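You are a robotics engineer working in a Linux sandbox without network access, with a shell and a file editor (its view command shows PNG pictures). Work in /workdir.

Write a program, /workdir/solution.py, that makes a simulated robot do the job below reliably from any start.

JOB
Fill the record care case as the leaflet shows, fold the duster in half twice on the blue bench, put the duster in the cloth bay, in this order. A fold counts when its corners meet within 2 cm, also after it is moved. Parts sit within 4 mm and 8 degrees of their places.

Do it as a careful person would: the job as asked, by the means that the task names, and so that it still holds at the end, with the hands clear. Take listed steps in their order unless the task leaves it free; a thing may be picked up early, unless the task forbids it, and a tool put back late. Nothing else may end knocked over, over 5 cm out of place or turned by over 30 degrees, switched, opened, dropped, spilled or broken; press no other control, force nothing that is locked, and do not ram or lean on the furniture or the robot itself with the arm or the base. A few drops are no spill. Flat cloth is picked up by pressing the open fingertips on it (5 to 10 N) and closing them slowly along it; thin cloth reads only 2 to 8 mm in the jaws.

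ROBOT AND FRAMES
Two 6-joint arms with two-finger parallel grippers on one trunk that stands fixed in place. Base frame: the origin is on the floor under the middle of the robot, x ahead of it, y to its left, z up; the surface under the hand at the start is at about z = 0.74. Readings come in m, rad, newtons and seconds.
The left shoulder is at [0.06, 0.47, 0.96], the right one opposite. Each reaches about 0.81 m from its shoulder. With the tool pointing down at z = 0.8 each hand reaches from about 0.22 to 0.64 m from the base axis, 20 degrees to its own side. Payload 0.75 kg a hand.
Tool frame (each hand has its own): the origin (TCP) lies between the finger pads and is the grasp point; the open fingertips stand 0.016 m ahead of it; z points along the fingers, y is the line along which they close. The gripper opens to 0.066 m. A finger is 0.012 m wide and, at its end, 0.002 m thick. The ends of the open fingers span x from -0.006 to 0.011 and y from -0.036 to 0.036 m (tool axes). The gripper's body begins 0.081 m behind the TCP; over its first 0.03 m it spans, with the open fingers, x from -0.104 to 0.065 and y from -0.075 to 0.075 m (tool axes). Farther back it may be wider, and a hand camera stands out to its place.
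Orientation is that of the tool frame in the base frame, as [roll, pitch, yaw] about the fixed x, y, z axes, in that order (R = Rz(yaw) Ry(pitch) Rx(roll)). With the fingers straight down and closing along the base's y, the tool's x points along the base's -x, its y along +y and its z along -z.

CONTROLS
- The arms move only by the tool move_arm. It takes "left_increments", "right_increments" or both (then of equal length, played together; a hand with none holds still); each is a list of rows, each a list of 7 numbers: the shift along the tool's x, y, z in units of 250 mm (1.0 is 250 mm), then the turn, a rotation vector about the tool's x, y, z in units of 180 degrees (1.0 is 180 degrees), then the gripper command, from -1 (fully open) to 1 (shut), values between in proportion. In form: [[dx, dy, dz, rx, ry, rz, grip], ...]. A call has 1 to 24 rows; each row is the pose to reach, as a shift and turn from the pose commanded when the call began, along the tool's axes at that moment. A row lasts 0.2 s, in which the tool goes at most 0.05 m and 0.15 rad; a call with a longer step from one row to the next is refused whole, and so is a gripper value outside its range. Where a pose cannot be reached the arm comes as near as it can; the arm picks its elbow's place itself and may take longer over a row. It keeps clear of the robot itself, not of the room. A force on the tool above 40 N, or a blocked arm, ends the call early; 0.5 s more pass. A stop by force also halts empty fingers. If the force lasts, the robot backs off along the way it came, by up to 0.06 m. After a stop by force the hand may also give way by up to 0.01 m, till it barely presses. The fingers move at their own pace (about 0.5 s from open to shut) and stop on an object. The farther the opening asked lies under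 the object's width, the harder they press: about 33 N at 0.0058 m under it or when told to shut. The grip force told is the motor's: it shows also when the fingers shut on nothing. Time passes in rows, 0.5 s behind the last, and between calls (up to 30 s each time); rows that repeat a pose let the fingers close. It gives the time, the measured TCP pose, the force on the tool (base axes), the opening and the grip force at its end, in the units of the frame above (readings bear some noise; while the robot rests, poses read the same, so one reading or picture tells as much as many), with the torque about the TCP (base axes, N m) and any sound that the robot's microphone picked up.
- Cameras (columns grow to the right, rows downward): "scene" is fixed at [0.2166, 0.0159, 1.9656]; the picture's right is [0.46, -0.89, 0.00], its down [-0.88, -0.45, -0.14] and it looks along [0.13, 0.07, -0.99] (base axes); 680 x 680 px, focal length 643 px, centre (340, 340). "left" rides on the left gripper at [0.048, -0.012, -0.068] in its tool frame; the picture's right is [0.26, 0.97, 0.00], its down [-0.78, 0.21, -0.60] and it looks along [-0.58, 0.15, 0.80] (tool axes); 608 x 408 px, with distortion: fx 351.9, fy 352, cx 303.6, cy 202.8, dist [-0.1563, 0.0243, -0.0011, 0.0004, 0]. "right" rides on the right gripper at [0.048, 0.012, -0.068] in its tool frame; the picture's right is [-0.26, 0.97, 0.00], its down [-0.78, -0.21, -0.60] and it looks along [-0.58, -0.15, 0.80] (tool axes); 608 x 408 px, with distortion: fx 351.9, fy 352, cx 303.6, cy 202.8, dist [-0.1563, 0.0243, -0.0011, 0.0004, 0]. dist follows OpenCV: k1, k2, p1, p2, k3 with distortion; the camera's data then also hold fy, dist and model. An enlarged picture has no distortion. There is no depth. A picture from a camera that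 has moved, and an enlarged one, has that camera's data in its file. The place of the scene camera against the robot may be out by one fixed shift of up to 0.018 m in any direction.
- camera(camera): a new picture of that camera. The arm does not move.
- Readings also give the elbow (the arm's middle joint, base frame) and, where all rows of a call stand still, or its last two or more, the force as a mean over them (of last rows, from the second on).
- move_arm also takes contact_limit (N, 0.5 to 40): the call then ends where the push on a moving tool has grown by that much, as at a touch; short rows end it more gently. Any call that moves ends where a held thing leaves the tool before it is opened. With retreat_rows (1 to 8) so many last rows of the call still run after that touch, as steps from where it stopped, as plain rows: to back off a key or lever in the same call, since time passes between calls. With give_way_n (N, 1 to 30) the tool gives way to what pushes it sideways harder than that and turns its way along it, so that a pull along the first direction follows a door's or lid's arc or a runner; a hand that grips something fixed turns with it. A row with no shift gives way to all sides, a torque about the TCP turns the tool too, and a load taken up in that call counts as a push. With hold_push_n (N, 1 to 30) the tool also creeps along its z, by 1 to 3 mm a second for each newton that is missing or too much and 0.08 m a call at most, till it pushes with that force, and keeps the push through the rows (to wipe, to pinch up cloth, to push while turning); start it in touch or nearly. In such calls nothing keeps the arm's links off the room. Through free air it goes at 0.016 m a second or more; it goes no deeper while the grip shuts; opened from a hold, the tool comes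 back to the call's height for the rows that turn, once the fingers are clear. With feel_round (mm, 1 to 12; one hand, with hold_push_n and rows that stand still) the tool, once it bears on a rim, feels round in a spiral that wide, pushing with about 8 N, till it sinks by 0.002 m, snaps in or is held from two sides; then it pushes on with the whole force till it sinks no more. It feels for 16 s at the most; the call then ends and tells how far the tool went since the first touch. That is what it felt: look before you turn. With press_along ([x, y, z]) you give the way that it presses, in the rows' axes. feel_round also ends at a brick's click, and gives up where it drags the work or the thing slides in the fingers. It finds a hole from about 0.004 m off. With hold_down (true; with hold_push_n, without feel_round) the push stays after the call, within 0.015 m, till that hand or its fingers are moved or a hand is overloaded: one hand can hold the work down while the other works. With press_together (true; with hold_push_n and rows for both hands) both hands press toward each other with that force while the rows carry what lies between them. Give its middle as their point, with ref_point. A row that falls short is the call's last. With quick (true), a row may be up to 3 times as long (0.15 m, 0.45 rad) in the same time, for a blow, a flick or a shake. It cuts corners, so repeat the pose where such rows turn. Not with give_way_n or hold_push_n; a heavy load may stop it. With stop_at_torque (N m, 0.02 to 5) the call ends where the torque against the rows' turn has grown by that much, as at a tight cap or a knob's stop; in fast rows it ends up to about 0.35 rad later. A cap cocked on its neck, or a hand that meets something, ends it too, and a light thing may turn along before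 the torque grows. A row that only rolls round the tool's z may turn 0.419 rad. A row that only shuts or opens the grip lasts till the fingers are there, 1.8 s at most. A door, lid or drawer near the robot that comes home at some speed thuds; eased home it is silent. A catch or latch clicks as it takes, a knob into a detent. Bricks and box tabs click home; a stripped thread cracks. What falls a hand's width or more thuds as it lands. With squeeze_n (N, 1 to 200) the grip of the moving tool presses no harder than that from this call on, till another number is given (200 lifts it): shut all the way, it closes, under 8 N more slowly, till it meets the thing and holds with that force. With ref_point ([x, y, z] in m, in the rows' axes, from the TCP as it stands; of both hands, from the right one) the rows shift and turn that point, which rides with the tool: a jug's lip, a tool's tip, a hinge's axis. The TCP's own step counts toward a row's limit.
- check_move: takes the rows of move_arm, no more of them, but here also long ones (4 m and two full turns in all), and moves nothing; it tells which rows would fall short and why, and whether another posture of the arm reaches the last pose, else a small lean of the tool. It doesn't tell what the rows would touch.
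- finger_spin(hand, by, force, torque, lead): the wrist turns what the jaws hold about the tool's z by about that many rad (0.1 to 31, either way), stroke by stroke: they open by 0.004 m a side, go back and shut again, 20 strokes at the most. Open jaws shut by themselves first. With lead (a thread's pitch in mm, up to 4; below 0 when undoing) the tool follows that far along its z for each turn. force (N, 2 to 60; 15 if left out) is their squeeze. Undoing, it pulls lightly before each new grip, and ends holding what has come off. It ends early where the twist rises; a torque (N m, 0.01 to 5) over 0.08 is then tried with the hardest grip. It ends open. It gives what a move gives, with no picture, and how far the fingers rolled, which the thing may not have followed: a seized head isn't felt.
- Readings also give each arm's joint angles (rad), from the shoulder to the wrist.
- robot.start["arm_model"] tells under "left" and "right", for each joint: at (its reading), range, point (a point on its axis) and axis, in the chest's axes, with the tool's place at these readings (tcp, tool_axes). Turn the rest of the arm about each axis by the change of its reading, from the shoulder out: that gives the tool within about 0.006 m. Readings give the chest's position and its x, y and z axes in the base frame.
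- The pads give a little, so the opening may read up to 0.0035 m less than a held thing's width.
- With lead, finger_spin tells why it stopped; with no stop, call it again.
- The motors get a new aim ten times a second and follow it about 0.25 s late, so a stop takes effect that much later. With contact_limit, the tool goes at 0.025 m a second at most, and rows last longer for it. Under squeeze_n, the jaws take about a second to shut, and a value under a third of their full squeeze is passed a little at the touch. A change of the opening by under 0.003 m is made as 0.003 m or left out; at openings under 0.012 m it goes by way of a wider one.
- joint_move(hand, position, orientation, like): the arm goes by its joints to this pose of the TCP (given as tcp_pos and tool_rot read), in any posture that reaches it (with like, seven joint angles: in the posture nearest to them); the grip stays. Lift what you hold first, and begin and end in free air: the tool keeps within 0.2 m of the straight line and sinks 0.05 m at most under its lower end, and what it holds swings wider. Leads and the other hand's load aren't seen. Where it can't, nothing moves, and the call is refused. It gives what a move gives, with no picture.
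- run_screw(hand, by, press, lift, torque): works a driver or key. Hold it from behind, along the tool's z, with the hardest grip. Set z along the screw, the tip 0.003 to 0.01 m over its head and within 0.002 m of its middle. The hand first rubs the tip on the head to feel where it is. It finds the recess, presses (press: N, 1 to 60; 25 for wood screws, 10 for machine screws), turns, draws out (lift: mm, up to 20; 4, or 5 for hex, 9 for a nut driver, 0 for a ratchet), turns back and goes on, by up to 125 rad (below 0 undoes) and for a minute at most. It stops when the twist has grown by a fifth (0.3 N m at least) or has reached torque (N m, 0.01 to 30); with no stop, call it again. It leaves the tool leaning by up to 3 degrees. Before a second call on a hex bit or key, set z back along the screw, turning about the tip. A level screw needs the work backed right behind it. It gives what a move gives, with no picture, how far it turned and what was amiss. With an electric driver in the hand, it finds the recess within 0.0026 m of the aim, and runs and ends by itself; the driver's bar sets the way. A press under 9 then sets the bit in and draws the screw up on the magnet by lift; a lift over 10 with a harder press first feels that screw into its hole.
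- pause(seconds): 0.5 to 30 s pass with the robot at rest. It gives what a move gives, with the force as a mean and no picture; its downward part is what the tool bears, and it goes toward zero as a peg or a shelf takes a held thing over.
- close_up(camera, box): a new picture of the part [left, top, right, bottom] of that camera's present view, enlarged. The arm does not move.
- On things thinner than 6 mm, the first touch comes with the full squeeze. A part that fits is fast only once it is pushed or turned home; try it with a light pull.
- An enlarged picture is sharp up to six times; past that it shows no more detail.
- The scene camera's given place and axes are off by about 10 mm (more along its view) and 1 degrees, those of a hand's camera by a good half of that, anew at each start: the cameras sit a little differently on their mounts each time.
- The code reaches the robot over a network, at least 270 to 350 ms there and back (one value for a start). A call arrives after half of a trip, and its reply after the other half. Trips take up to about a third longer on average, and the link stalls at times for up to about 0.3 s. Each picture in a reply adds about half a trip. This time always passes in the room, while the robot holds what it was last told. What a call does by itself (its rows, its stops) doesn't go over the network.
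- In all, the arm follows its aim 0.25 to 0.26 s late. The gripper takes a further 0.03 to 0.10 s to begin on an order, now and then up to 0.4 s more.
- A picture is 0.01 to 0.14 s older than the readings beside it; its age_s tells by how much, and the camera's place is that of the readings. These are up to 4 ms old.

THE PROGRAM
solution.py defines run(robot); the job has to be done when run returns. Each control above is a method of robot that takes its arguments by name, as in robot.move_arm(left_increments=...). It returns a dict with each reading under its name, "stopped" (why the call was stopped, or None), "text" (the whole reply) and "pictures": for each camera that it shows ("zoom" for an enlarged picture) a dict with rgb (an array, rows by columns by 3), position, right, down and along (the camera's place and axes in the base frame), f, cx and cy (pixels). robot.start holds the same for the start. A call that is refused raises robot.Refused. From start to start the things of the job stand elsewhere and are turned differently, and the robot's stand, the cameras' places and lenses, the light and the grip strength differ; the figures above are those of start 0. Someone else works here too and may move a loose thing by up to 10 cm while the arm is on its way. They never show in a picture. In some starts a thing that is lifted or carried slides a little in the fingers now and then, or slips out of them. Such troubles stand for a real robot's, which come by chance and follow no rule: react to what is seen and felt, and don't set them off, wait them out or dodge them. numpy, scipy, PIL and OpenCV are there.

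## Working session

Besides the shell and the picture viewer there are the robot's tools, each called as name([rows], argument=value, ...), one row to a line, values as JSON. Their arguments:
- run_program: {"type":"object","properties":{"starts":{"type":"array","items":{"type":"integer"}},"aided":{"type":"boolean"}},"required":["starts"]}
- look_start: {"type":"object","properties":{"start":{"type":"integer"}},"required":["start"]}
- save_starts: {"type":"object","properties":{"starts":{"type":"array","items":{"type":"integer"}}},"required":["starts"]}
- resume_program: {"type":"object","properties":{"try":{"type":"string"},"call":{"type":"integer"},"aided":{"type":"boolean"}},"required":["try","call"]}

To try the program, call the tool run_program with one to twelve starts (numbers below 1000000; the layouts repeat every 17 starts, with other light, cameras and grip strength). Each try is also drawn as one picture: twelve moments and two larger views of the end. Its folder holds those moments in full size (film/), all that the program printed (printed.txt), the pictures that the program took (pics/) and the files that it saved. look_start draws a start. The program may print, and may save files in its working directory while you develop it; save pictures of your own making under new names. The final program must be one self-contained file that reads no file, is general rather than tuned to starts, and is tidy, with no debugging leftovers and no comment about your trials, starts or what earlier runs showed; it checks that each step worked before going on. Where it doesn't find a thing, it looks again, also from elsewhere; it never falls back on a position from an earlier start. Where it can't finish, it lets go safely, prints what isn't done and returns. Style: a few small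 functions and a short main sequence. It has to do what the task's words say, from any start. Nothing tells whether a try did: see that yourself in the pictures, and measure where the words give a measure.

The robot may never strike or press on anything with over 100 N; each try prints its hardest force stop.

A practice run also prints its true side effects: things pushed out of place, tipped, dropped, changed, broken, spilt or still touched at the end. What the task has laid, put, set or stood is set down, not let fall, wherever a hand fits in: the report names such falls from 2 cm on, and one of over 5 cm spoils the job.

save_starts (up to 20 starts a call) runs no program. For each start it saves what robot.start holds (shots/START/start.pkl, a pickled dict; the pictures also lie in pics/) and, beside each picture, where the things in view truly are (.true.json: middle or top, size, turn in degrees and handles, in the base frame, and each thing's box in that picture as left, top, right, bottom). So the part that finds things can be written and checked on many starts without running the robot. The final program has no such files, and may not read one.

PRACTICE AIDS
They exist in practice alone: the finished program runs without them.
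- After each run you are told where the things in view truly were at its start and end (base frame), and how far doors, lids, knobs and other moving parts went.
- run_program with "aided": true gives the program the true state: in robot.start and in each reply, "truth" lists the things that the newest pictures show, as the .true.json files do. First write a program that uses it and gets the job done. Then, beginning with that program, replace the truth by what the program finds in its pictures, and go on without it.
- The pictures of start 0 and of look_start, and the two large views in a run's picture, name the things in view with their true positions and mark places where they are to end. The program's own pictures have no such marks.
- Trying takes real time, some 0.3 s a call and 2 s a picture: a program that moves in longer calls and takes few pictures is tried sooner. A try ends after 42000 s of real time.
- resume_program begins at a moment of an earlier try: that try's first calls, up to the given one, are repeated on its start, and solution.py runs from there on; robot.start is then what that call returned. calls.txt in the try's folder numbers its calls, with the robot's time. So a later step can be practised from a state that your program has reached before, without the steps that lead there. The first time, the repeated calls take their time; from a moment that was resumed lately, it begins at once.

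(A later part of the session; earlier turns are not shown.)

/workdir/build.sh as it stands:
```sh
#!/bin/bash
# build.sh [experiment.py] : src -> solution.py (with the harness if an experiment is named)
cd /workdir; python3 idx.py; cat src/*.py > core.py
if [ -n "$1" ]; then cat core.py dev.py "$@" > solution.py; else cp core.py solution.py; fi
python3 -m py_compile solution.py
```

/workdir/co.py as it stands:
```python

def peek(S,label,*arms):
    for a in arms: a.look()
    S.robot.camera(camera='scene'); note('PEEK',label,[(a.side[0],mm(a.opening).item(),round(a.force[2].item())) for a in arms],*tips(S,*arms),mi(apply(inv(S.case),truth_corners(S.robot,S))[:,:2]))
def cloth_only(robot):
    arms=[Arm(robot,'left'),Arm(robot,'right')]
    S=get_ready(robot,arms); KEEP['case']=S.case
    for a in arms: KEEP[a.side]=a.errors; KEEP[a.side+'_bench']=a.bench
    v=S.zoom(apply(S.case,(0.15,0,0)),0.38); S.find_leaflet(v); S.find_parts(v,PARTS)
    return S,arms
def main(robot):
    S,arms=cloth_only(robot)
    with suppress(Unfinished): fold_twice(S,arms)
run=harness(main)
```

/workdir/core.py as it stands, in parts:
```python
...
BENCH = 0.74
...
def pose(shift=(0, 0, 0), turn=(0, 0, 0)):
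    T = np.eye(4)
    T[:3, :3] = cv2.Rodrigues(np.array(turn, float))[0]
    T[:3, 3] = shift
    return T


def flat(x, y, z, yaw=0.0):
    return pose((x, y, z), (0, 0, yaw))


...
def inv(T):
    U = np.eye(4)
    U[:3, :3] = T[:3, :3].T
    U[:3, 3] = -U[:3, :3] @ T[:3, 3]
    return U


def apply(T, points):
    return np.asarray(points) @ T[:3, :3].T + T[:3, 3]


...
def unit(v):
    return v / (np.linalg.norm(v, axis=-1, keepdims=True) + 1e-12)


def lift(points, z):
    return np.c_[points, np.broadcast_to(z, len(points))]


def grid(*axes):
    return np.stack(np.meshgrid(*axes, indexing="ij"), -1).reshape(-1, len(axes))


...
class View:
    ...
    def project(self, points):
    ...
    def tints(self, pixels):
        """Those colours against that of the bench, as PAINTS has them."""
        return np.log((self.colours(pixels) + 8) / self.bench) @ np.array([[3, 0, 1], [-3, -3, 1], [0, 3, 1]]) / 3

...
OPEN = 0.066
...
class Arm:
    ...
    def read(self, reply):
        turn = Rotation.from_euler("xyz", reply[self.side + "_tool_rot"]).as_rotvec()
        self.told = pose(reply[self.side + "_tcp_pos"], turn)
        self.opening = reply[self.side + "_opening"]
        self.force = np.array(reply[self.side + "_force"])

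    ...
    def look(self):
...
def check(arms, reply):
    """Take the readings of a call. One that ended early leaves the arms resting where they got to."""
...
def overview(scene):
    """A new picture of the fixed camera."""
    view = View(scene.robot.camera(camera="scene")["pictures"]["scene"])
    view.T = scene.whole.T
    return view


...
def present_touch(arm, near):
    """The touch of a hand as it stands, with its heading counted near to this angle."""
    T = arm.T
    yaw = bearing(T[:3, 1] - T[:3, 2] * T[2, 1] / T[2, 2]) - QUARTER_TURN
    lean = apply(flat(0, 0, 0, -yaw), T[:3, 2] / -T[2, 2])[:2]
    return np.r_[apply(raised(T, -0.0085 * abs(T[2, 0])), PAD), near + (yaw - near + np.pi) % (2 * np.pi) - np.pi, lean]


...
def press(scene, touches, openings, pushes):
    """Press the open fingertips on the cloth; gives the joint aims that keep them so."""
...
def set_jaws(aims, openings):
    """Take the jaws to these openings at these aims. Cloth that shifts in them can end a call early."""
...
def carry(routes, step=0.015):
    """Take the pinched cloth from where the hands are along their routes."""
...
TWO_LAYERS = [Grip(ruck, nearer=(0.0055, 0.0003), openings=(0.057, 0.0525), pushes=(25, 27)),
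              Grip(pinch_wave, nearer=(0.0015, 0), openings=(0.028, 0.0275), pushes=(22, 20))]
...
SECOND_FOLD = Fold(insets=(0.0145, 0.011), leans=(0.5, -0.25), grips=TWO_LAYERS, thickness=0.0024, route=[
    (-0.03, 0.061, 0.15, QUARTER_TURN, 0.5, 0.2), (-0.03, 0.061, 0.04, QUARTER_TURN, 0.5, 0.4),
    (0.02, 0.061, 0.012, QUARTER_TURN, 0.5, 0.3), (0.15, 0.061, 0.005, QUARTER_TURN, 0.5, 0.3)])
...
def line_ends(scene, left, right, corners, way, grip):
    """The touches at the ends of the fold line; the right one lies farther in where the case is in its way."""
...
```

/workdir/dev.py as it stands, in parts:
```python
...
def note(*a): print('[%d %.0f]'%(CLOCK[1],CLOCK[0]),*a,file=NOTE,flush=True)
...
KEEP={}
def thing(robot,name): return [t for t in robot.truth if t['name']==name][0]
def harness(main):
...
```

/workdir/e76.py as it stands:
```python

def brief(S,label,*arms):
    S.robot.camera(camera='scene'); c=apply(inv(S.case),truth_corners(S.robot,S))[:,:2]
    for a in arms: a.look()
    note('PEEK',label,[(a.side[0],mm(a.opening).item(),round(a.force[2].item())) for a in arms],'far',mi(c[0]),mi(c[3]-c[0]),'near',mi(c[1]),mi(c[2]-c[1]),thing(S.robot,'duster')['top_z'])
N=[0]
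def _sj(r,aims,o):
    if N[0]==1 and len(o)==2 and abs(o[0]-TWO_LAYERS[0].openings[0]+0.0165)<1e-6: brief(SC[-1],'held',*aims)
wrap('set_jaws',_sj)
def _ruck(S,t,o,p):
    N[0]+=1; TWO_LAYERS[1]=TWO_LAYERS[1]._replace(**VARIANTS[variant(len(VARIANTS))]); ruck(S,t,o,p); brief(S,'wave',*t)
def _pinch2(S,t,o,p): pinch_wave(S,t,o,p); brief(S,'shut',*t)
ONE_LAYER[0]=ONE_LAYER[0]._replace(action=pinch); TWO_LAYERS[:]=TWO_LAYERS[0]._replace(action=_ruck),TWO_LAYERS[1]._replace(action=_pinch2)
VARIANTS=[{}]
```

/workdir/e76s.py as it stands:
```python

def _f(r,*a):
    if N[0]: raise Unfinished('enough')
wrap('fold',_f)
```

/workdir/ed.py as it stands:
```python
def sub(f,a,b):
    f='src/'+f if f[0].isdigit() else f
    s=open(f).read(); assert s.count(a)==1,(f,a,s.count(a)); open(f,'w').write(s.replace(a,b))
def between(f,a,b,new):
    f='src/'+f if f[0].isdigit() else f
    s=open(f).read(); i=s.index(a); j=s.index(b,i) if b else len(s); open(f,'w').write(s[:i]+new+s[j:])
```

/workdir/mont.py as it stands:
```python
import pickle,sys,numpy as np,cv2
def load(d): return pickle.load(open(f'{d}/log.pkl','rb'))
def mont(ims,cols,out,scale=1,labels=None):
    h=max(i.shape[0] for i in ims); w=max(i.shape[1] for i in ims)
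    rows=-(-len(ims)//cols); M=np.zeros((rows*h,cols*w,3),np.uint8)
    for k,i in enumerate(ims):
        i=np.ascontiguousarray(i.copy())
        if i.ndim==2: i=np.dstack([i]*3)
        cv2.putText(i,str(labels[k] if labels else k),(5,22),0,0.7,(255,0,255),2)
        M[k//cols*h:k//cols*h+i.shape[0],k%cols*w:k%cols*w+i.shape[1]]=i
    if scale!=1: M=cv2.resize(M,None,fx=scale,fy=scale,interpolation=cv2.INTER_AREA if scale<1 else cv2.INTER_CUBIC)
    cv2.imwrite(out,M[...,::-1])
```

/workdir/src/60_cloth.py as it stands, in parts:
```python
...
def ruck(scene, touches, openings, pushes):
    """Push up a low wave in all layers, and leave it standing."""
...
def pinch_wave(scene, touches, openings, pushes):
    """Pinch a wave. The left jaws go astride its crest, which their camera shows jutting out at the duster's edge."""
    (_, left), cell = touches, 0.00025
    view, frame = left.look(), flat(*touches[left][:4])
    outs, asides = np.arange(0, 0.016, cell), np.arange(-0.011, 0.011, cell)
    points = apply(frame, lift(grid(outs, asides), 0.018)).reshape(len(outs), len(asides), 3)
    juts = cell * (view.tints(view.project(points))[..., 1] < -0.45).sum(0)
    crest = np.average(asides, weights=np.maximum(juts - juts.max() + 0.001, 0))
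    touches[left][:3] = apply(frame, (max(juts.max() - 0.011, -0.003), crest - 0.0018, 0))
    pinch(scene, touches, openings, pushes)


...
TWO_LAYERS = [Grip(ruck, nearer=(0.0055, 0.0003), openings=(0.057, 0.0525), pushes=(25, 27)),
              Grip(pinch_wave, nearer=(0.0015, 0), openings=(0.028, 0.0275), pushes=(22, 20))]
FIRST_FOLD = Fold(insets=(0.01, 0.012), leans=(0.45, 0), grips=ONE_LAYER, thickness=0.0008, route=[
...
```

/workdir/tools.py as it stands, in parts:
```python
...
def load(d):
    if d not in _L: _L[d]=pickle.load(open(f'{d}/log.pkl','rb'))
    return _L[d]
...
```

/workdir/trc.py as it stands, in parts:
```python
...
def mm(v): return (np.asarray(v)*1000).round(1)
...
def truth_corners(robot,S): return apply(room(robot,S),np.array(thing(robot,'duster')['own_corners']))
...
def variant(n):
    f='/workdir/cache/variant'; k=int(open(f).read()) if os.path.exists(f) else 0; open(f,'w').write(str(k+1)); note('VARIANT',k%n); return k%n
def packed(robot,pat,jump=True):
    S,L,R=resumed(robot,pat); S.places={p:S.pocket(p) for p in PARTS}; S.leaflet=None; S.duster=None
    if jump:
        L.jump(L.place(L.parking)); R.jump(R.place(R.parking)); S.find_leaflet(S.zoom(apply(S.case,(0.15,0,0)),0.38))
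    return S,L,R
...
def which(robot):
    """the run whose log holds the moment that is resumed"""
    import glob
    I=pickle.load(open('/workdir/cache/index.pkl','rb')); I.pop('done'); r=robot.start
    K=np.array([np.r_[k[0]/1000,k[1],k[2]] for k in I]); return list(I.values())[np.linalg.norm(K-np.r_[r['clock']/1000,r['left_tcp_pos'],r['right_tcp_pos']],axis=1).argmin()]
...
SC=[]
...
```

```bash
cd /workdir && cat idx.py; cat > f4.py <<'E'
# stage-2 experiments, resumed at the wave or before it
def strip(robot):
    pat=which(robot); S,L,R=packed(robot,pat,False); D=pickle.load(open('/workdir/runs/%s/log.pkl'%pat,'rb')); C=D['keep']['corners']
    for a in (L,R): a.mount=KEEP[a.side+'_mount']=D['keep'].get(a.side+'_mount',{"left": pose((0.0476, -0.0125, -0.0677), (-0.5435, -0.4178, 1.2642)),"right": pose((0.0475, 0.0125, -0.0668), (-0.4484, -0.5820, 1.7592))}[a.side])
    t=open('/workdir/runs/%s/notes.txt'%pat).read(); import re
    t=t[:t.index('VARIANT')]; seen=np.array(eval(re.findall(r'see l (\S+)',t)[-1]))/1000
    S.c0=np.array(eval(re.findall(r'TRUE released (\S+)',t)[-1])); SC.append(S); S.latest=overview(S); S.pat=pat
    return S,L,R,apply(S.case,lift(seen,0))
def state(S,L,R,label):
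    L.look(); c=apply(inv(S.case),truth_corners(S.robot,S))*1000; d=(c-S.c0)[:,0]; t=present_touch(L,1.57)
    note('ST %s o %.1f/%.1f top %.0f+%.0f bot %.0f+%.0f h%.0f tip x %.1f z %.1f F %.0f'%(label,R.opening*1000,L.opening*1000,-d[0],d[1],-d[3],d[2],thing(S.robot,'duster')['top_z']*1000-740,apply(inv(S.case),t[:3])[0]*1000-S.c0[:,0].mean(),(t[2]-BENCH)*1000,L.force[2]))
def crest(L,touch,far):
    view,frame,cell=L.look(),flat(*touch[:4]),0.00025
    outs,asides=np.arange(0,0.016,cell),np.arange(-0.011,0.011,cell)
    points=apply(frame,lift(grid(outs,asides),0.018)).reshape(len(outs),len(asides),3)
    juts=cell*(view.tints(view.project(points))[...,1]<-0.45).sum(0)
    a=np.average(asides,weights=np.maximum(juts-juts.max()+0.001,0))
    return np.r_[apply(frame,(max(juts.max()-0.011,-0.003),a-far,0)),touch[3:]]
def hang(S,L,R):
    carry({a:[present_touch(a,1.57)+(0,0,0.15,0,0,0)] for a in (R,L)}); L.look(); S.robot.camera(camera='scene')
    c=truth_corners(S.robot,S)*1000; h={a:present_touch(a,1.57)[:3]*1000 for a in (L,R)}
    u=unit(h[L]-h[R]); s=(c-h[R])@u; d=np.linalg.norm(c-h[R]-s[:,None]*u,axis=1); P=np.c_[s,d]
    note('HANG',str(P.round().astype(int).tolist()).replace(' ',''),'spread %d'%np.linalg.norm(P[:,None]-P,axis=-1).max(),'o %.1f/%.1f'%(R.opening*1000,L.opening*1000))
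duster_moved=lambda S: False
def second(S,L,R,corners,w=0.028,F=20,far=0.0003,inset=0,z=0,steps=10,track=False,lean=None,up=False):
    t=line_ends(S,L,R,corners,SECOND_FOLD,TWO_LAYERS[1]); t[L]=crest(L,t[L],far)+(0,-inset,z,0,0,0); W=np.array([0.028,w])
    if lean is not None: t[L][4]=lean
    state(S,L,R,'wave'); aims=press(S,t,W,(22,F)); state(S,L,R,'down')
    for k in np.r_[1:steps+1,steps]:
        set_jaws(aims,W*(1-k/steps))
        if track: state(S,L,R,str(k))
    if not track: state(S,L,R,'shut')
    carry({a:[present_touch(a,1.57)+(0,0,0.01,0,0,0)] for a in t},0.004); state(S,L,R,'END')
    if up: hang(S,L,R)
E
cat > e80.py <<'E'
VARS=[dict(track=True,up=True,far=0.0018,w=0.0275)]
def main(robot):
    S,L,R,c=strip(robot); v=VARS[variant(len(VARS))]; note('TRY',S.pat,v); second(S,L,R,c,**v)
run=harness(main)
E
./build.sh tr.py trc.py f4.py e80.py
```

```text
# index of resumable moments -> run holding the calibration
import pickle,glob,os,numpy as np,sys
f='/workdir/cache/index.pkl'; I=pickle.load(open(f,'rb')) if os.path.exists(f) else {'done':set()}
for d in sorted(glob.glob('/workdir/runs/*')):
    n=os.path.basename(d)
    if n in I['done'] or int(n[:3])<34 or not os.path.exists(d+'/log.pkl'): continue
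    D=pickle.load(open(d+'/log.pkl','rb')); I['done'].add(n); src=D['keep'].get('resumed',n)
    for l in D['log']:
        r=l['r']
        if 'left_tcp_pos' in r and 'right_tcp_pos' in r: I.setdefault((round(r['clock'],2),tuple(np.round(r['left_tcp_pos'],4)),tuple(np.round(r['right_tcp_pos'],4))),src)
pickle.dump(I,open(f,'wb'))
```

resume_program(try="170_start1962", call=133, aided=true)

```text
start 1962: the program ran to its end; ended at 324 s after 0 calls; force stops 0; side effects: none; picture: runs/171_start1962/film.png
truly, at the start (base frame, m): wash bottle middle [0.683, -0.301, 0.788], turned -70.0 degrees; stylus fluid bottle middle [0.623, -0.301, 0.771], turned -59.0 degrees; stylus brush middle [0.65, -0.492, 0.761], turned -99.0 degrees; record weight middle [0.635, -0.212, 0.762], turned -78.0 degrees; single adapter middle [0.541, -0.311, 0.754], turned -95.0 degrees; bubble level middle [0.613, -0.451, 0.753], turned -89.0 degrees; record brush middle [0.543, -0.22, 0.755], turned -88.0 degrees; spare stylus pod middle [0.684, -0.413, 0.756], turned -61.0 degrees; duster middle [0.47, 0.071, 0.742], its own corners [[0.301, 0.19, 0.741], [0.341, -0.085, 0.741], [0.637, -0.054, 0.741], [0.594, 0.238, 0.741]], 98% lying open; blue bench top [0.625, -0.1, 0.74], turned -90.0 degrees; cloth bay top [0.4, -0.271, 0.746], turned -90.0 degrees; record care case middle [0.4, -0.355, 0.755], turned -90.0 degrees
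truly, at the end (base frame, m): wash bottle middle [0.683, -0.301, 0.788], turned -70.0 degrees; stylus fluid bottle middle [0.623, -0.301, 0.771], turned -59.0 degrees; stylus brush middle [0.65, -0.492, 0.761], turned -99.0 degrees; record weight middle [0.635, -0.212, 0.762], turned -78.0 degrees; single adapter middle [0.541, -0.311, 0.754], turned -95.0 degrees; bubble level middle [0.613, -0.451, 0.753], turned -89.0 degrees; record brush middle [0.543, -0.22, 0.755], turned -88.0 degrees; spare stylus pod middle [0.684, -0.413, 0.756], turned -61.0 degrees; duster middle [0.434, 0.128, 0.742], its own corners [[0.577, 0.194, 0.742], [0.297, 0.2, 0.742], [0.295, 0.199, 0.741], [0.576, 0.193, 0.741]], 49% lying open; blue bench top [0.625, -0.1, 0.74], turned -90.0 degrees; cloth bay top [0.4, -0.271, 0.746], turned -90.0 degrees; record care case middle [0.4, -0.355, 0.755], turned -90.0 degrees
KeyError: 'right'
```

resume_program(try="170_start1905", call=140, aided=true)

```text
start 1905: the program ran to its end; ended at 312 s after 0 calls; force stops 0; side effects: none; picture: runs/172_start1905/film.png
truly, at the start (base frame, m): wash bottle middle [0.651, -0.145, 0.788], turned -109.0 degrees; stylus fluid bottle middle [0.596, -0.24, 0.771], turned -86.0 degrees; stylus brush middle [0.539, -0.373, 0.761], turned -102.0 degrees; record weight middle [0.619, -0.073, 0.762], turned -94.0 degrees; single adapter middle [0.542, -0.129, 0.754], turned -108.0 degrees; bubble level middle [0.643, -0.209, 0.753], turned -93.0 degrees; record brush middle [0.581, 0.018, 0.755], turned -45.0 degrees; spare stylus pod middle [0.547, -0.258, 0.756], turned -78.0 degrees; duster middle [0.47, 0.271, 0.742], its own corners [[0.301, 0.39, 0.741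], [0.341, 0.115, 0.741], [0.637, 0.146, 0.741], [0.594, 0.438, 0.741]], 98% lying open; blue bench top [0.625, 0.1, 0.74], turned -90.0 degrees; cloth bay top [0.4, -0.071, 0.746], turned -90.0 degrees; record care case middle [0.4, -0.155, 0.755], turned -90.0 degrees
truly, at the end (base frame, m): wash bottle middle [0.651, -0.145, 0.788], turned -109.0 degrees; stylus fluid bottle middle [0.596, -0.24, 0.771], turned -86.0 degrees; stylus brush middle [0.539, -0.373, 0.761], turned -102.0 degrees; record weight middle [0.619, -0.073, 0.762], turned -94.0 degrees; single adapter middle [0.542, -0.129, 0.754], turned -108.0 degrees; bubble level middle [0.643, -0.209, 0.753], turned -93.0 degrees; record brush middle [0.581, 0.018, 0.755], turned -45.0 degrees; spare stylus pod middle [0.547, -0.258, 0.756], turned -78.0 degrees; duster middle [0.433, 0.142, 0.742], its own corners [[0.575, 0.209, 0.742], [0.295, 0.215, 0.741], [0.296, 0.218, 0.741], [0.577, 0.206, 0.741]], 48% lying open; blue bench top [0.625, 0.1, 0.74], turned -90.0 degrees; cloth bay top [0.4, -0.071, 0.746], turned -90.0 degrees; record care case middle [0.4, -0.155, 0.755], turned -90.0 degrees; leaflet middle [0.796, -0.077, 0.873], turned -91.0 degrees
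KeyError: 'right'
```

```bash
cd /workdir; for d in $(ls -d runs/17[12]_*); do cut -d' ' -f3- $d/notes.txt | cut -c1-110 | sed 's/REPLY move_arm stopped in row 1 (\(.\).*/stop \1/'; done
```

```text
Traceback (most recent call last):
File "solution.py", line 1850, in run
  try: main(spy)
       ~~~~^^^^^
File "solution.py", line 2025, in main
  S,L,R,c=strip(robot); v=VARS[variant(len(VARS))]; note('TRY',S.pat,v); second(S,L,R,c,**v)
          ~~~~~^^^^^^^
File "solution.py", line 1991, in strip
  pat=which(robot); S,L,R=packed(robot,pat,False); D=pickle.load(open('/workdir/runs/%s/log.pkl'%pat,'rb')); C
                          ~~~~~~^^^^^^^^^^^^^^^^^
File "solution.py", line 1955, in packed
  S,L,R=resumed(robot,pat); S.places={p:S.pocket(p) for p in PARTS}; S.leaflet=None; S.duster=None
        ~~~~~~~^^^^^^^^^^^
File "solution.py", line 1873, in resumed
  robot.start={**D['start'],**now}; arms=[Arm(robot,s) for s in ('left','right')]
                                          ~~~^^^^^^^^^
File "solution.py", line 551, in __init__
  self.mount = inv(self.told) @ View(robot.start["pictures"][side]).told  # its camera in the tool frame, as t
                                     ~~~~~~~~~~~~~~~~~~~~~~~^^^^^^


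cpu 0.753822761
Traceback (most recent call last):
File "solution.py", line 1850, in run
  try: main(spy)
       ~~~~^^^^^
File "solution.py", line 2025, in main
  S,L,R,c=strip(robot); v=VARS[variant(len(VARS))]; note('TRY',S.pat,v); second(S,L,R,c,**v)
          ~~~~~^^^^^^^
File "solution.py", line 1991, in strip
  pat=which(robot); S,L,R=packed(robot,pat,False); D=pickle.load(open('/workdir/runs/%s/log.pkl'%pat,'rb')); C
                          ~~~~~~^^^^^^^^^^^^^^^^^
File "solution.py", line 1955, in packed
  S,L,R=resumed(robot,pat); S.places={p:S.pocket(p) for p in PARTS}; S.leaflet=None; S.duster=None
        ~~~~~~~^^^^^^^^^^^
File "solution.py", line 1873, in resumed
  robot.start={**D['start'],**now}; arms=[Arm(robot,s) for s in ('left','right')]
                                          ~~~^^^^^^^^^
File "solution.py", line 551, in __init__
  self.mount = inv(self.told) @ View(robot.start["pictures"][side]).told  # its camera in the tool frame, as t
                                     ~~~~~~~~~~~~~~~~~~~~~~~^^^^^^


cpu 0.7898801299999999
```

```bash
cd /workdir && python3 - <<'E'
from ed import *
sub('dev.py',"robot.start={**D['start'],**now}; arms","robot.start={**D['start'],**now,'pictures':{s:robot.camera(camera=s)['pictures'][s] for s in ('left','right')}}; arms")
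import re
t=open('f4.py').read(); t=re.sub(r"    for a in \(L,R\): a.mount=.*\n","",t); open('f4.py','w').write(t)
E
./build.sh tr.py trc.py f4.py e80.py
cat > st.sh <<'E'
#!/bin/bash
# st.sh first last [pattern]
cd /workdir; for r in $(seq $1 $2); do cut -d' ' -f3- runs/${r}_*/notes.txt | cut -c1-130 | sed 's/REPLY move_arm stopped in row . (\(.\).*/stop \1/' | grep -E "${3:-.}"; done
E
chmod +x st.sh
```

```text
(no output)
```

resume_program(try="170_start1962", call=133, aided=true)

```text
start 1962: the program ran to its end; ended at 372 s after 41 calls; force stops 0; side effects: rk cloth is still touched; picture: runs/173_start1962/film.png
truly, at the start (base frame, m): wash bottle middle [0.683, -0.301, 0.788], turned -70.0 degrees; stylus fluid bottle middle [0.623, -0.301, 0.771], turned -59.0 degrees; stylus brush middle [0.65, -0.492, 0.761], turned -99.0 degrees; record weight middle [0.635, -0.212, 0.762], turned -78.0 degrees; single adapter middle [0.541, -0.311, 0.754], turned -95.0 degrees; bubble level middle [0.613, -0.451, 0.753], turned -89.0 degrees; record brush middle [0.543, -0.22, 0.755], turned -88.0 degrees; spare stylus pod middle [0.684, -0.413, 0.756], turned -61.0 degrees; duster middle [0.47, 0.071, 0.742], its own corners [[0.301, 0.19, 0.741], [0.341, -0.085, 0.741], [0.637, -0.054, 0.741], [0.594, 0.238, 0.741]], 98% lying open; blue bench top [0.625, -0.1, 0.74], turned -90.0 degrees; cloth bay top [0.4, -0.271, 0.746], turned -90.0 degrees; record care case middle [0.4, -0.355, 0.755], turned -90.0 degrees
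truly, at the end (base frame, m): wash bottle middle [0.683, -0.301, 0.788], turned -70.0 degrees; stylus fluid bottle middle [0.623, -0.301, 0.771], turned -59.0 degrees; stylus brush middle [0.65, -0.492, 0.761], turned -99.0 degrees; record weight middle [0.635, -0.212, 0.762], turned -78.0 degrees; single adapter middle [0.541, -0.311, 0.754], turned -95.0 degrees; bubble level middle [0.613, -0.451, 0.753], turned -89.0 degrees; record brush middle [0.543, -0.22, 0.755], turned -88.0 degrees; spare stylus pod middle [0.684, -0.413, 0.756], turned -61.0 degrees; duster middle [0.436, 0.13, 0.828], its own corners [[0.449, 0.199, 0.759], [0.427, 0.203, 0.763], [0.443, 0.2, 0.757], [0.447, 0.199, 0.758]], 6% lying open; blue bench top [0.625, -0.1, 0.74], turned -90.0 degrees
```

resume_program(try="170_start1905", call=140, aided=true)

```text
start 1905: the program ran to its end; ended at 358 s after 40 calls; force stops 0; side effects: rk cloth is still touched; picture: runs/174_start1905/film.png
truly, at the start (base frame, m): wash bottle middle [0.651, -0.145, 0.788], turned -109.0 degrees; stylus fluid bottle middle [0.596, -0.24, 0.771], turned -86.0 degrees; stylus brush middle [0.539, -0.373, 0.761], turned -102.0 degrees; record weight middle [0.619, -0.073, 0.762], turned -94.0 degrees; single adapter middle [0.542, -0.129, 0.754], turned -108.0 degrees; bubble level middle [0.643, -0.209, 0.753], turned -93.0 degrees; record brush middle [0.581, 0.018, 0.755], turned -45.0 degrees; spare stylus pod middle [0.547, -0.258, 0.756], turned -78.0 degrees; duster middle [0.47, 0.271, 0.742], its own corners [[0.301, 0.39, 0.741], [0.341, 0.115, 0.741], [0.637, 0.146, 0.741], [0.594, 0.438, 0.741]], 98% lying open; blue bench top [0.625, 0.1, 0.74],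 turned -90.0 degrees; cloth bay top [0.4, -0.071, 0.746], turned -90.0 degrees; record care case middle [0.4, -0.155, 0.755], turned -90.0 degrees
truly, at the end (base frame, m): wash bottle middle [0.651, -0.145, 0.788], turned -109.0 degrees; stylus fluid bottle middle [0.596, -0.24, 0.771], turned -86.0 degrees; stylus brush middle [0.539, -0.373, 0.761], turned -102.0 degrees; record weight middle [0.619, -0.073, 0.762], turned -94.0 degrees; bubble level middle [0.643, -0.209, 0.753], turned -93.0 degrees; record brush middle [0.581, 0.018, 0.755], turned -45.0 degrees; spare stylus pod middle [0.547, -0.258, 0.756], turned -78.0 degrees; duster middle [0.432, 0.145, 0.828], its own corners [[0.443, 0.22, 0.763], [0.418, 0.218, 0.766], [0.432, 0.218, 0.76], [0.435, 0.219, 0.76]], 6% lying open; blue bench top [0.625, 0.1, 0.74], turned -90.0 degrees; cloth bay top [0.4, -0.071, 0.746], turned -90.0 degrees; record care case middle [0.4, -0.155, 0.755], turned -90.0 degrees; leaflet middle [0.796, -0.077, 0.873], turned -91.0 degrees
```

```bash
cd /workdir; ./st.sh 173 174
```

```text
VARIANT 0
TRY 170_start1962 {'track': True, 'up': True, 'far': 0.0018, 'w': 0.0275}
ST wave o 40.9/37.2 top 9+9 bot 9+9 h20 tip x 3.6 z 35.6 F -7
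pressed [('r', '[1,2,2]', 'roll', np.float64(-0.0), 'lean', 0.52, 22.0), ('l', '[3,0,3]', 'roll', np.float64(-0.007), 'lean', -0.2
ST down o 27.9/27.2 top 9+9 bot 9+8 h15 tip x 4.0 z 2.0 F 15
ST 1 o 24.2/23.0 top 10+9 bot 11+8 h16 tip x 3.5 z 1.9 F 16
ST 2 o 22.5/22.3 top 12+10 bot 12+10 h16 tip x 3.8 z 2.1 F 16
stop r
ST 3 o 19.9/19.0 top 13+13 bot 14+12 h17 tip x 3.9 z 1.6 F 26
ST 4 o 15.4/15.4 top 14+13 bot 15+12 h18 tip x 4.0 z 1.6 F 27
stop l
ST 5 o 13.9/12.9 top 16+14 bot 16+14 h18 tip x 3.9 z 1.7 F 21
stop r
ST 6 o 11.3/10.6 top 16+15 bot 15+16 h17 tip x 4.0 z 1.6 F 27
ST 7 o 8.3/7.8 top 17+16 bot 16+16 h17 tip x 3.8 z 1.6 F 27
stop l
ST 8 o 5.5/4.3 top 15+18 bot 14+18 h17 tip x 4.2 z 1.5 F 26
ST 9 o 3.1/4.8 top 15+18 bot 14+18 h18 tip x 4.3 z 1.5 F 29
ST 10 o 3.1/4.1 top 15+18 bot 14+18 h18 tip x 4.2 z 1.5 F 29
ST 10 o 3.1/4.1 top 15+18 bot 14+18 h18 tip x 4.3 z 1.4 F 29
ST END o 2.7/3.6 top 15+18 bot 14+19 h21 tip x 2.9 z 8.2 F -2
LIFTED [32,422,150] [39,541,154] [[51,554,19],[26,558,23],[46,555,17],[49,554,18]]
HANG [[128,136],[131,132],[129,137],[128,137]] spread 5 o 2.7/3.6
cpu 1.170301959
VARIANT 0
TRY 170_start1905 {'track': True, 'up': True, 'far': 0.0018, 'w': 0.0275}
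ST wave o 40.3/35.7 top 9+9 bot 9+9 h21 tip x -1.3 z 26.5 F -2
pressed [('r', '[2,2,3]', 'roll', np.float64(0.001), 'lean', 0.61, 25.0), ('l', '[-1,0,1]', 'roll', np.float64(0.0), 'lean', -0.25
ST down o 28.0/27.6 top 9+9 bot 9+9 h16 tip x -0.6 z 0.6 F 24
ST 1 o 24.5/23.8 top 10+11 bot 11+10 h17 tip x -0.3 z 0.7 F 21
ST 2 o 22.7/21.7 top 11+12 bot 11+11 h18 tip x -0.0 z 0.8 F 21
stop r
ST 3 o 18.5/18.9 top 13+13 bot 13+13 h17 tip x 0.3 z 0.8 F 26
ST 4 o 15.7/16.8 top 14+14 bot 14+14 h17 tip x 0.5 z 0.8 F 26
stop l
ST 5 o 12.9/12.6 top 15+19 bot 15+17 h17 tip x 0.8 z 0.7 F 24
ST 6 o 11.9/11.9 top 16+20 bot 16+18 h17 tip x 1.0 z 0.5 F 27
ST 7 o 10.1/9.8 top 16+20 bot 16+18 h17 tip x 0.7 z 0.6 F 27
ST 8 o 7.7/7.7 top 16+21 bot 16+19 h17 tip x -0.0 z 0.5 F 28
stop r
stop r
ST 9 o 2.4/4.6 top 15+19 bot 14+17 h18 tip x 1.0 z 0.9 F 3
ST 10 o 2.4/3.5 top 15+20 bot 15+17 h18 tip x 1.3 z 0.9 F 22
ST 10 o 2.4/3.5 top 15+20 bot 15+17 h18 tip x 1.4 z 0.8 F 23
ST END o 2.4/3.5 top 18+20 bot 17+18 h23 tip x -1.0 z 6.8 F -2
LIFTED [29,236,148] [34,358,154] [[42,376,22],[17,373,26],[32,374,20],[36,374,20]]
HANG [[135,132],[131,129],[132,134],[132,134]] spread 5 o 2.4/3.5
cpu 1.227130885
```

```bash
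cd /workdir; cat > t83.py <<'E'
# closing sequence of stage 2: left openings, stops
from tools import *
import re,sys
for r in sys.argv[1:]:
  for d in sorted(glob.glob('/workdir/runs/%s_*'%r)):
    t=open(d+'/notes.txt').read(); m=re.findall(r'\[(\d+) \d+\] PEEK wave',t)
    if not m: continue
    n=int(m[0]); D=load(d); p=[int(k) for k in re.findall(r'\[(\d+) \d+\] pressed',t) if int(k)>n][0]
    e=[int(k) for k in re.findall(r'\[(\d+) \d+\] pinched',t) if int(k)>p]
    if not e: continue
    out=[]
    for l in D['log']:
        if p<=l['n']<=e[0] and 'left_opening' in l['r']:
            s=l['r']['stopped']; out.append('%.1f%s'%(l['r']['left_opening']*1000,'' if not s else 'L' if 'left hand' in s else 'R'))
    print(d[-4:],'BAD' if float(out[-1].rstrip('LR'))<2.4 else '   ',' '.join(out))
E
python3 t83.py 165 169 170
```

```text
1871     28.5 26.5 21.8L 21.8 19.9 17.9 13.3L 13.3 11.3 8.2L 8.2 5.9 4.7R 4.3R 3.1 3.1 3.1
1874     28.5 26.1 22.1R 22.2 20.2 16.3L 16.3 14.4 12.6 4.6R 9.0 5.4 3.0 3.0 3.0 3.0
1877     24.4 22.7 21.2 17.5R 17.4 15.9 12.3R 12.0 10.1 6.6 5.9 5.1R 4.9 3.8 3.8 3.5
1891     25.6 22.6 19.8L 19.7 17.7 14.0L 13.9 12.3 7.8R 10.7 7.5 5.6L 5.6 4.4 3.4 3.4 3.2
1893     28.8 25.6 23.0 20.2 18.0 14.4 11.2L 11.2 6.8 5.8 4.7 3.6 3.6 3.2
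1894     28.5 24.8 21.8R 21.8 20.0 17.4L 17.4 12.9 11.1L 10.7 9.6 7.8 7.8 7.8 7.8 3.3
1895     25.8 21.7 19.7L 19.7 17.7 13.9L 13.9 11.6L 11.3 10.1 7.5 6.7 3.5R 4.1R 3.2 3.2 2.9
1905 BAD 25.5 23.8 21.0 17.5R 17.5 16.1 12.3L 12.3 10.1 8.0R 7.3 4.6 3.2 3.2 3.2 1.8
1906     26.2 21.8 20.8 18.9R 18.6 15.7 11.2R 11.5 9.9L 9.9 6.7R 7.0 5.4 4.5R 4.5 3.2 3.2 2.9
1908     29.2 25.6 22.3 19.6L 19.4 17.5 13.9L 13.9 12.2 7.4L 11.2 4.5 3.1 3.1 3.1 3.1
1910     25.9 22.1 19.5R 19.2 17.3 14.1L 15.7 11.5 10.6R 10.2 8.6 3.5R 5.1 4.5 3.5 3.5 3.5
1911     28.7 25.5 22.6L 22.6 19.7L 19.7 17.7 13.0L 12.8 11.0 6.7 4.9 3.2 3.2 3.2 2.9
t148     28.8 25.7 21.8L 21.8 19.7 17.6 13.0L 13.0 11.8 3.7R 7.4 4.6 4.2 2.9 2.9 2.6
t157 BAD 28.2 24.2 22.3 19.6L 19.7 16.2L 16.1 14.5 14.5L 11.4 7.4L 7.4 5.2 2.9 2.2 2.2 1.9
t204     28.1 25.8 22.9 19.1 15.4R 15.4 13.6 11.6R 11.6 8.1R 7.8 5.5 4.6R 4.6 3.2 3.2 3.2
t209     28.8 25.8 23.4R 22.8 18.6 15.9R 15.6 13.8 11.4R 11.4 7.8 8.7L 5.4 3.3R 3.3 3.3 3.3 3.0
t210     28.2 24.4 22.0R 21.8 19.2 16.8R 17.2 14.4 14.0R 12.6 7.0L 7.6 5.6 4.0 3.4 3.4 3.2
t211     28.3 25.3 23.1 19.1 16.1 12.4L 12.4 10.9L 10.8 11.7R 8.5 4.5 4.8 3.7 3.6 3.2
t212     28.2 25.5 21.8L 21.4 19.7 17.0L 17.0 13.9 11.2R 11.2 8.8L 8.8 7.8 6.5 6.8 6.8 3.1
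t213     28.2 25.0 23.0 19.0L 19.2 17.1 13.6L 13.4 12.3 8.2L 8.2 5.4 5.8 3.7 3.7 3.4
t214     28.8 25.1 23.6R 21.1 18.9 17.7R 15.5 13.0R 13.0 12.1 9.3L 9.0 6.8 5.0 3.7 3.7 3.1
t215     28.9 24.7 22.0L 21.8 19.6 16.0R 15.9 14.2 10.4L 10.1 9.4 6.0L 6.1 4.6 3.2 3.1 3.0
t216     28.8 25.2 22.0L 21.6 19.4 16.2R 15.8 13.3R 13.3 11.2L 11.2 10.1 5.0R 4.7 3.2 3.2 3.2 3.2
1840     27.6 24.2 22.1 18.0L 18.0 15.8 13.2R 13.2 12.0 8.6 6.0L 6.0 4.8 3.6 3.6 2.9
1905 BAD 27.6 25.5 20.3R 21.0 19.6 15.4L 15.0 12.9L 13.3 11.2 8.4 5.9L 5.9 2.8 2.1 2.1 1.8
1957     27.2 25.2 21.2L 21.2 19.2 16.0R 16.0 14.4 11.2R 11.2 6.4 6.4 6.4 6.4 6.4 4.4
1959     27.4 24.4 22.3 18.6R 18.6 15.9R 15.9 13.8 11.0R 11.7 9.4 3.9R 6.2 4.8 3.7 3.7 3.5
1961     27.6 24.1 21.3L 21.3 19.4 15.6L 15.7 13.8 10.4R 13.5 9.4 7.0 4.2R 4.4 3.1 3.1 2.9
1962 BAD 27.3 23.5 20.2 17.4R 18.9 15.5 13.2R 12.7 10.8 12.0L 9.0 6.2L 5.7 2.7 2.0 2.0 2.0
1963     27.9 23.6 20.7L 20.7 18.4 16.3 12.8L 12.8 10.9L 10.9 8.5L 8.3 4.9 3.1R 3.1R 3.1 3.1 2.9
1973     27.1 24.0 21.8 17.2R 19.4 15.2 12.8R 12.8 11.2L 11.2 9.9 6.4R 5.7 4.6 3.5 3.5 3.3
1974     27.4 23.2 20.9 18.2R 18.0 16.0 11.8L 12.1 11.6 9.4 4.7L 4.6 4.6 3.6 3.6 3.4
1976     26.6 24.4 20.7L 20.6 18.4 15.7L 15.5 13.5 13.9L 11.6 7.3L 7.2 5.4 3.2 3.2 3.2 3.0
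1978     27.3 24.0 21.9 18.3L 18.0 15.9 13.2R 13.2 12.0 9.9 7.5 4.8R 4.8 3.6 3.6 3.0
1979     27.6 23.5 21.4 19.0 16.3L 16.3 12.7 10.8R 10.1 9.6 5.5R 5.5 4.8 4.1 4.1 3.4
```

```bash
cd /workdir; python3 - <<'E'
from ed import *
sub('src/60_cloth.py','crest - 0.0018','crest - 0.0003')
sub('src/60_cloth.py','openings=(0.028, 0.0275)','openings=(0.028, 0.028)')
E
cat > e81.py <<'E'
V=[None]
_pinch=pinch
def pinch(S,touches,openings,pushes,creep=0):
    if not N[0] or len(touches)<2: return _pinch(S,touches,openings,pushes,creep)
    aims=press(S,touches,openings,pushes); steps=V[0]['steps']
    for _ in range(6):
        now=max(a.opening for a in aims); G=[g for g in np.linspace(openings[1],0,steps+1)[1:] if g<now-0.002 or g==0]+[0]
        for a in aims: a.grip=0
        try:
            check(list(aims),S.robot.move_arm(**{a.side+'_increments':[[0.0]*6+[float(1-2*g/OPEN)] for g in G] for a in aims})); break
        except Retry:
            set_jaws(aims,[a.opening if a.opening>0.0045 else 0 for a in aims])
    carry({arm:[present_touch(arm,touch[3])+(0,0,0.01,0,0,0)] for arm,touch in touches.items()},0.004)
    note('pinched',[(a.side[0],mm(a.opening).item()) for a in touches])
VARS=[dict(steps=9),dict(steps=1)]
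def _ruck(S,t,o,p):
    N[0]+=1; V[0]=VARS[variant(len(VARS))]; ruck(S,t,o,p); brief(S,'wave',*t)
TWO_LAYERS[0]=TWO_LAYERS[0]._replace(action=_ruck)
SECOND_FOLD=SECOND_FOLD._replace(thickness=0.0008)
E
./build.sh tr.py trc.py e76.py e81.py e76s.py co.py
```

```text
(no output)
```

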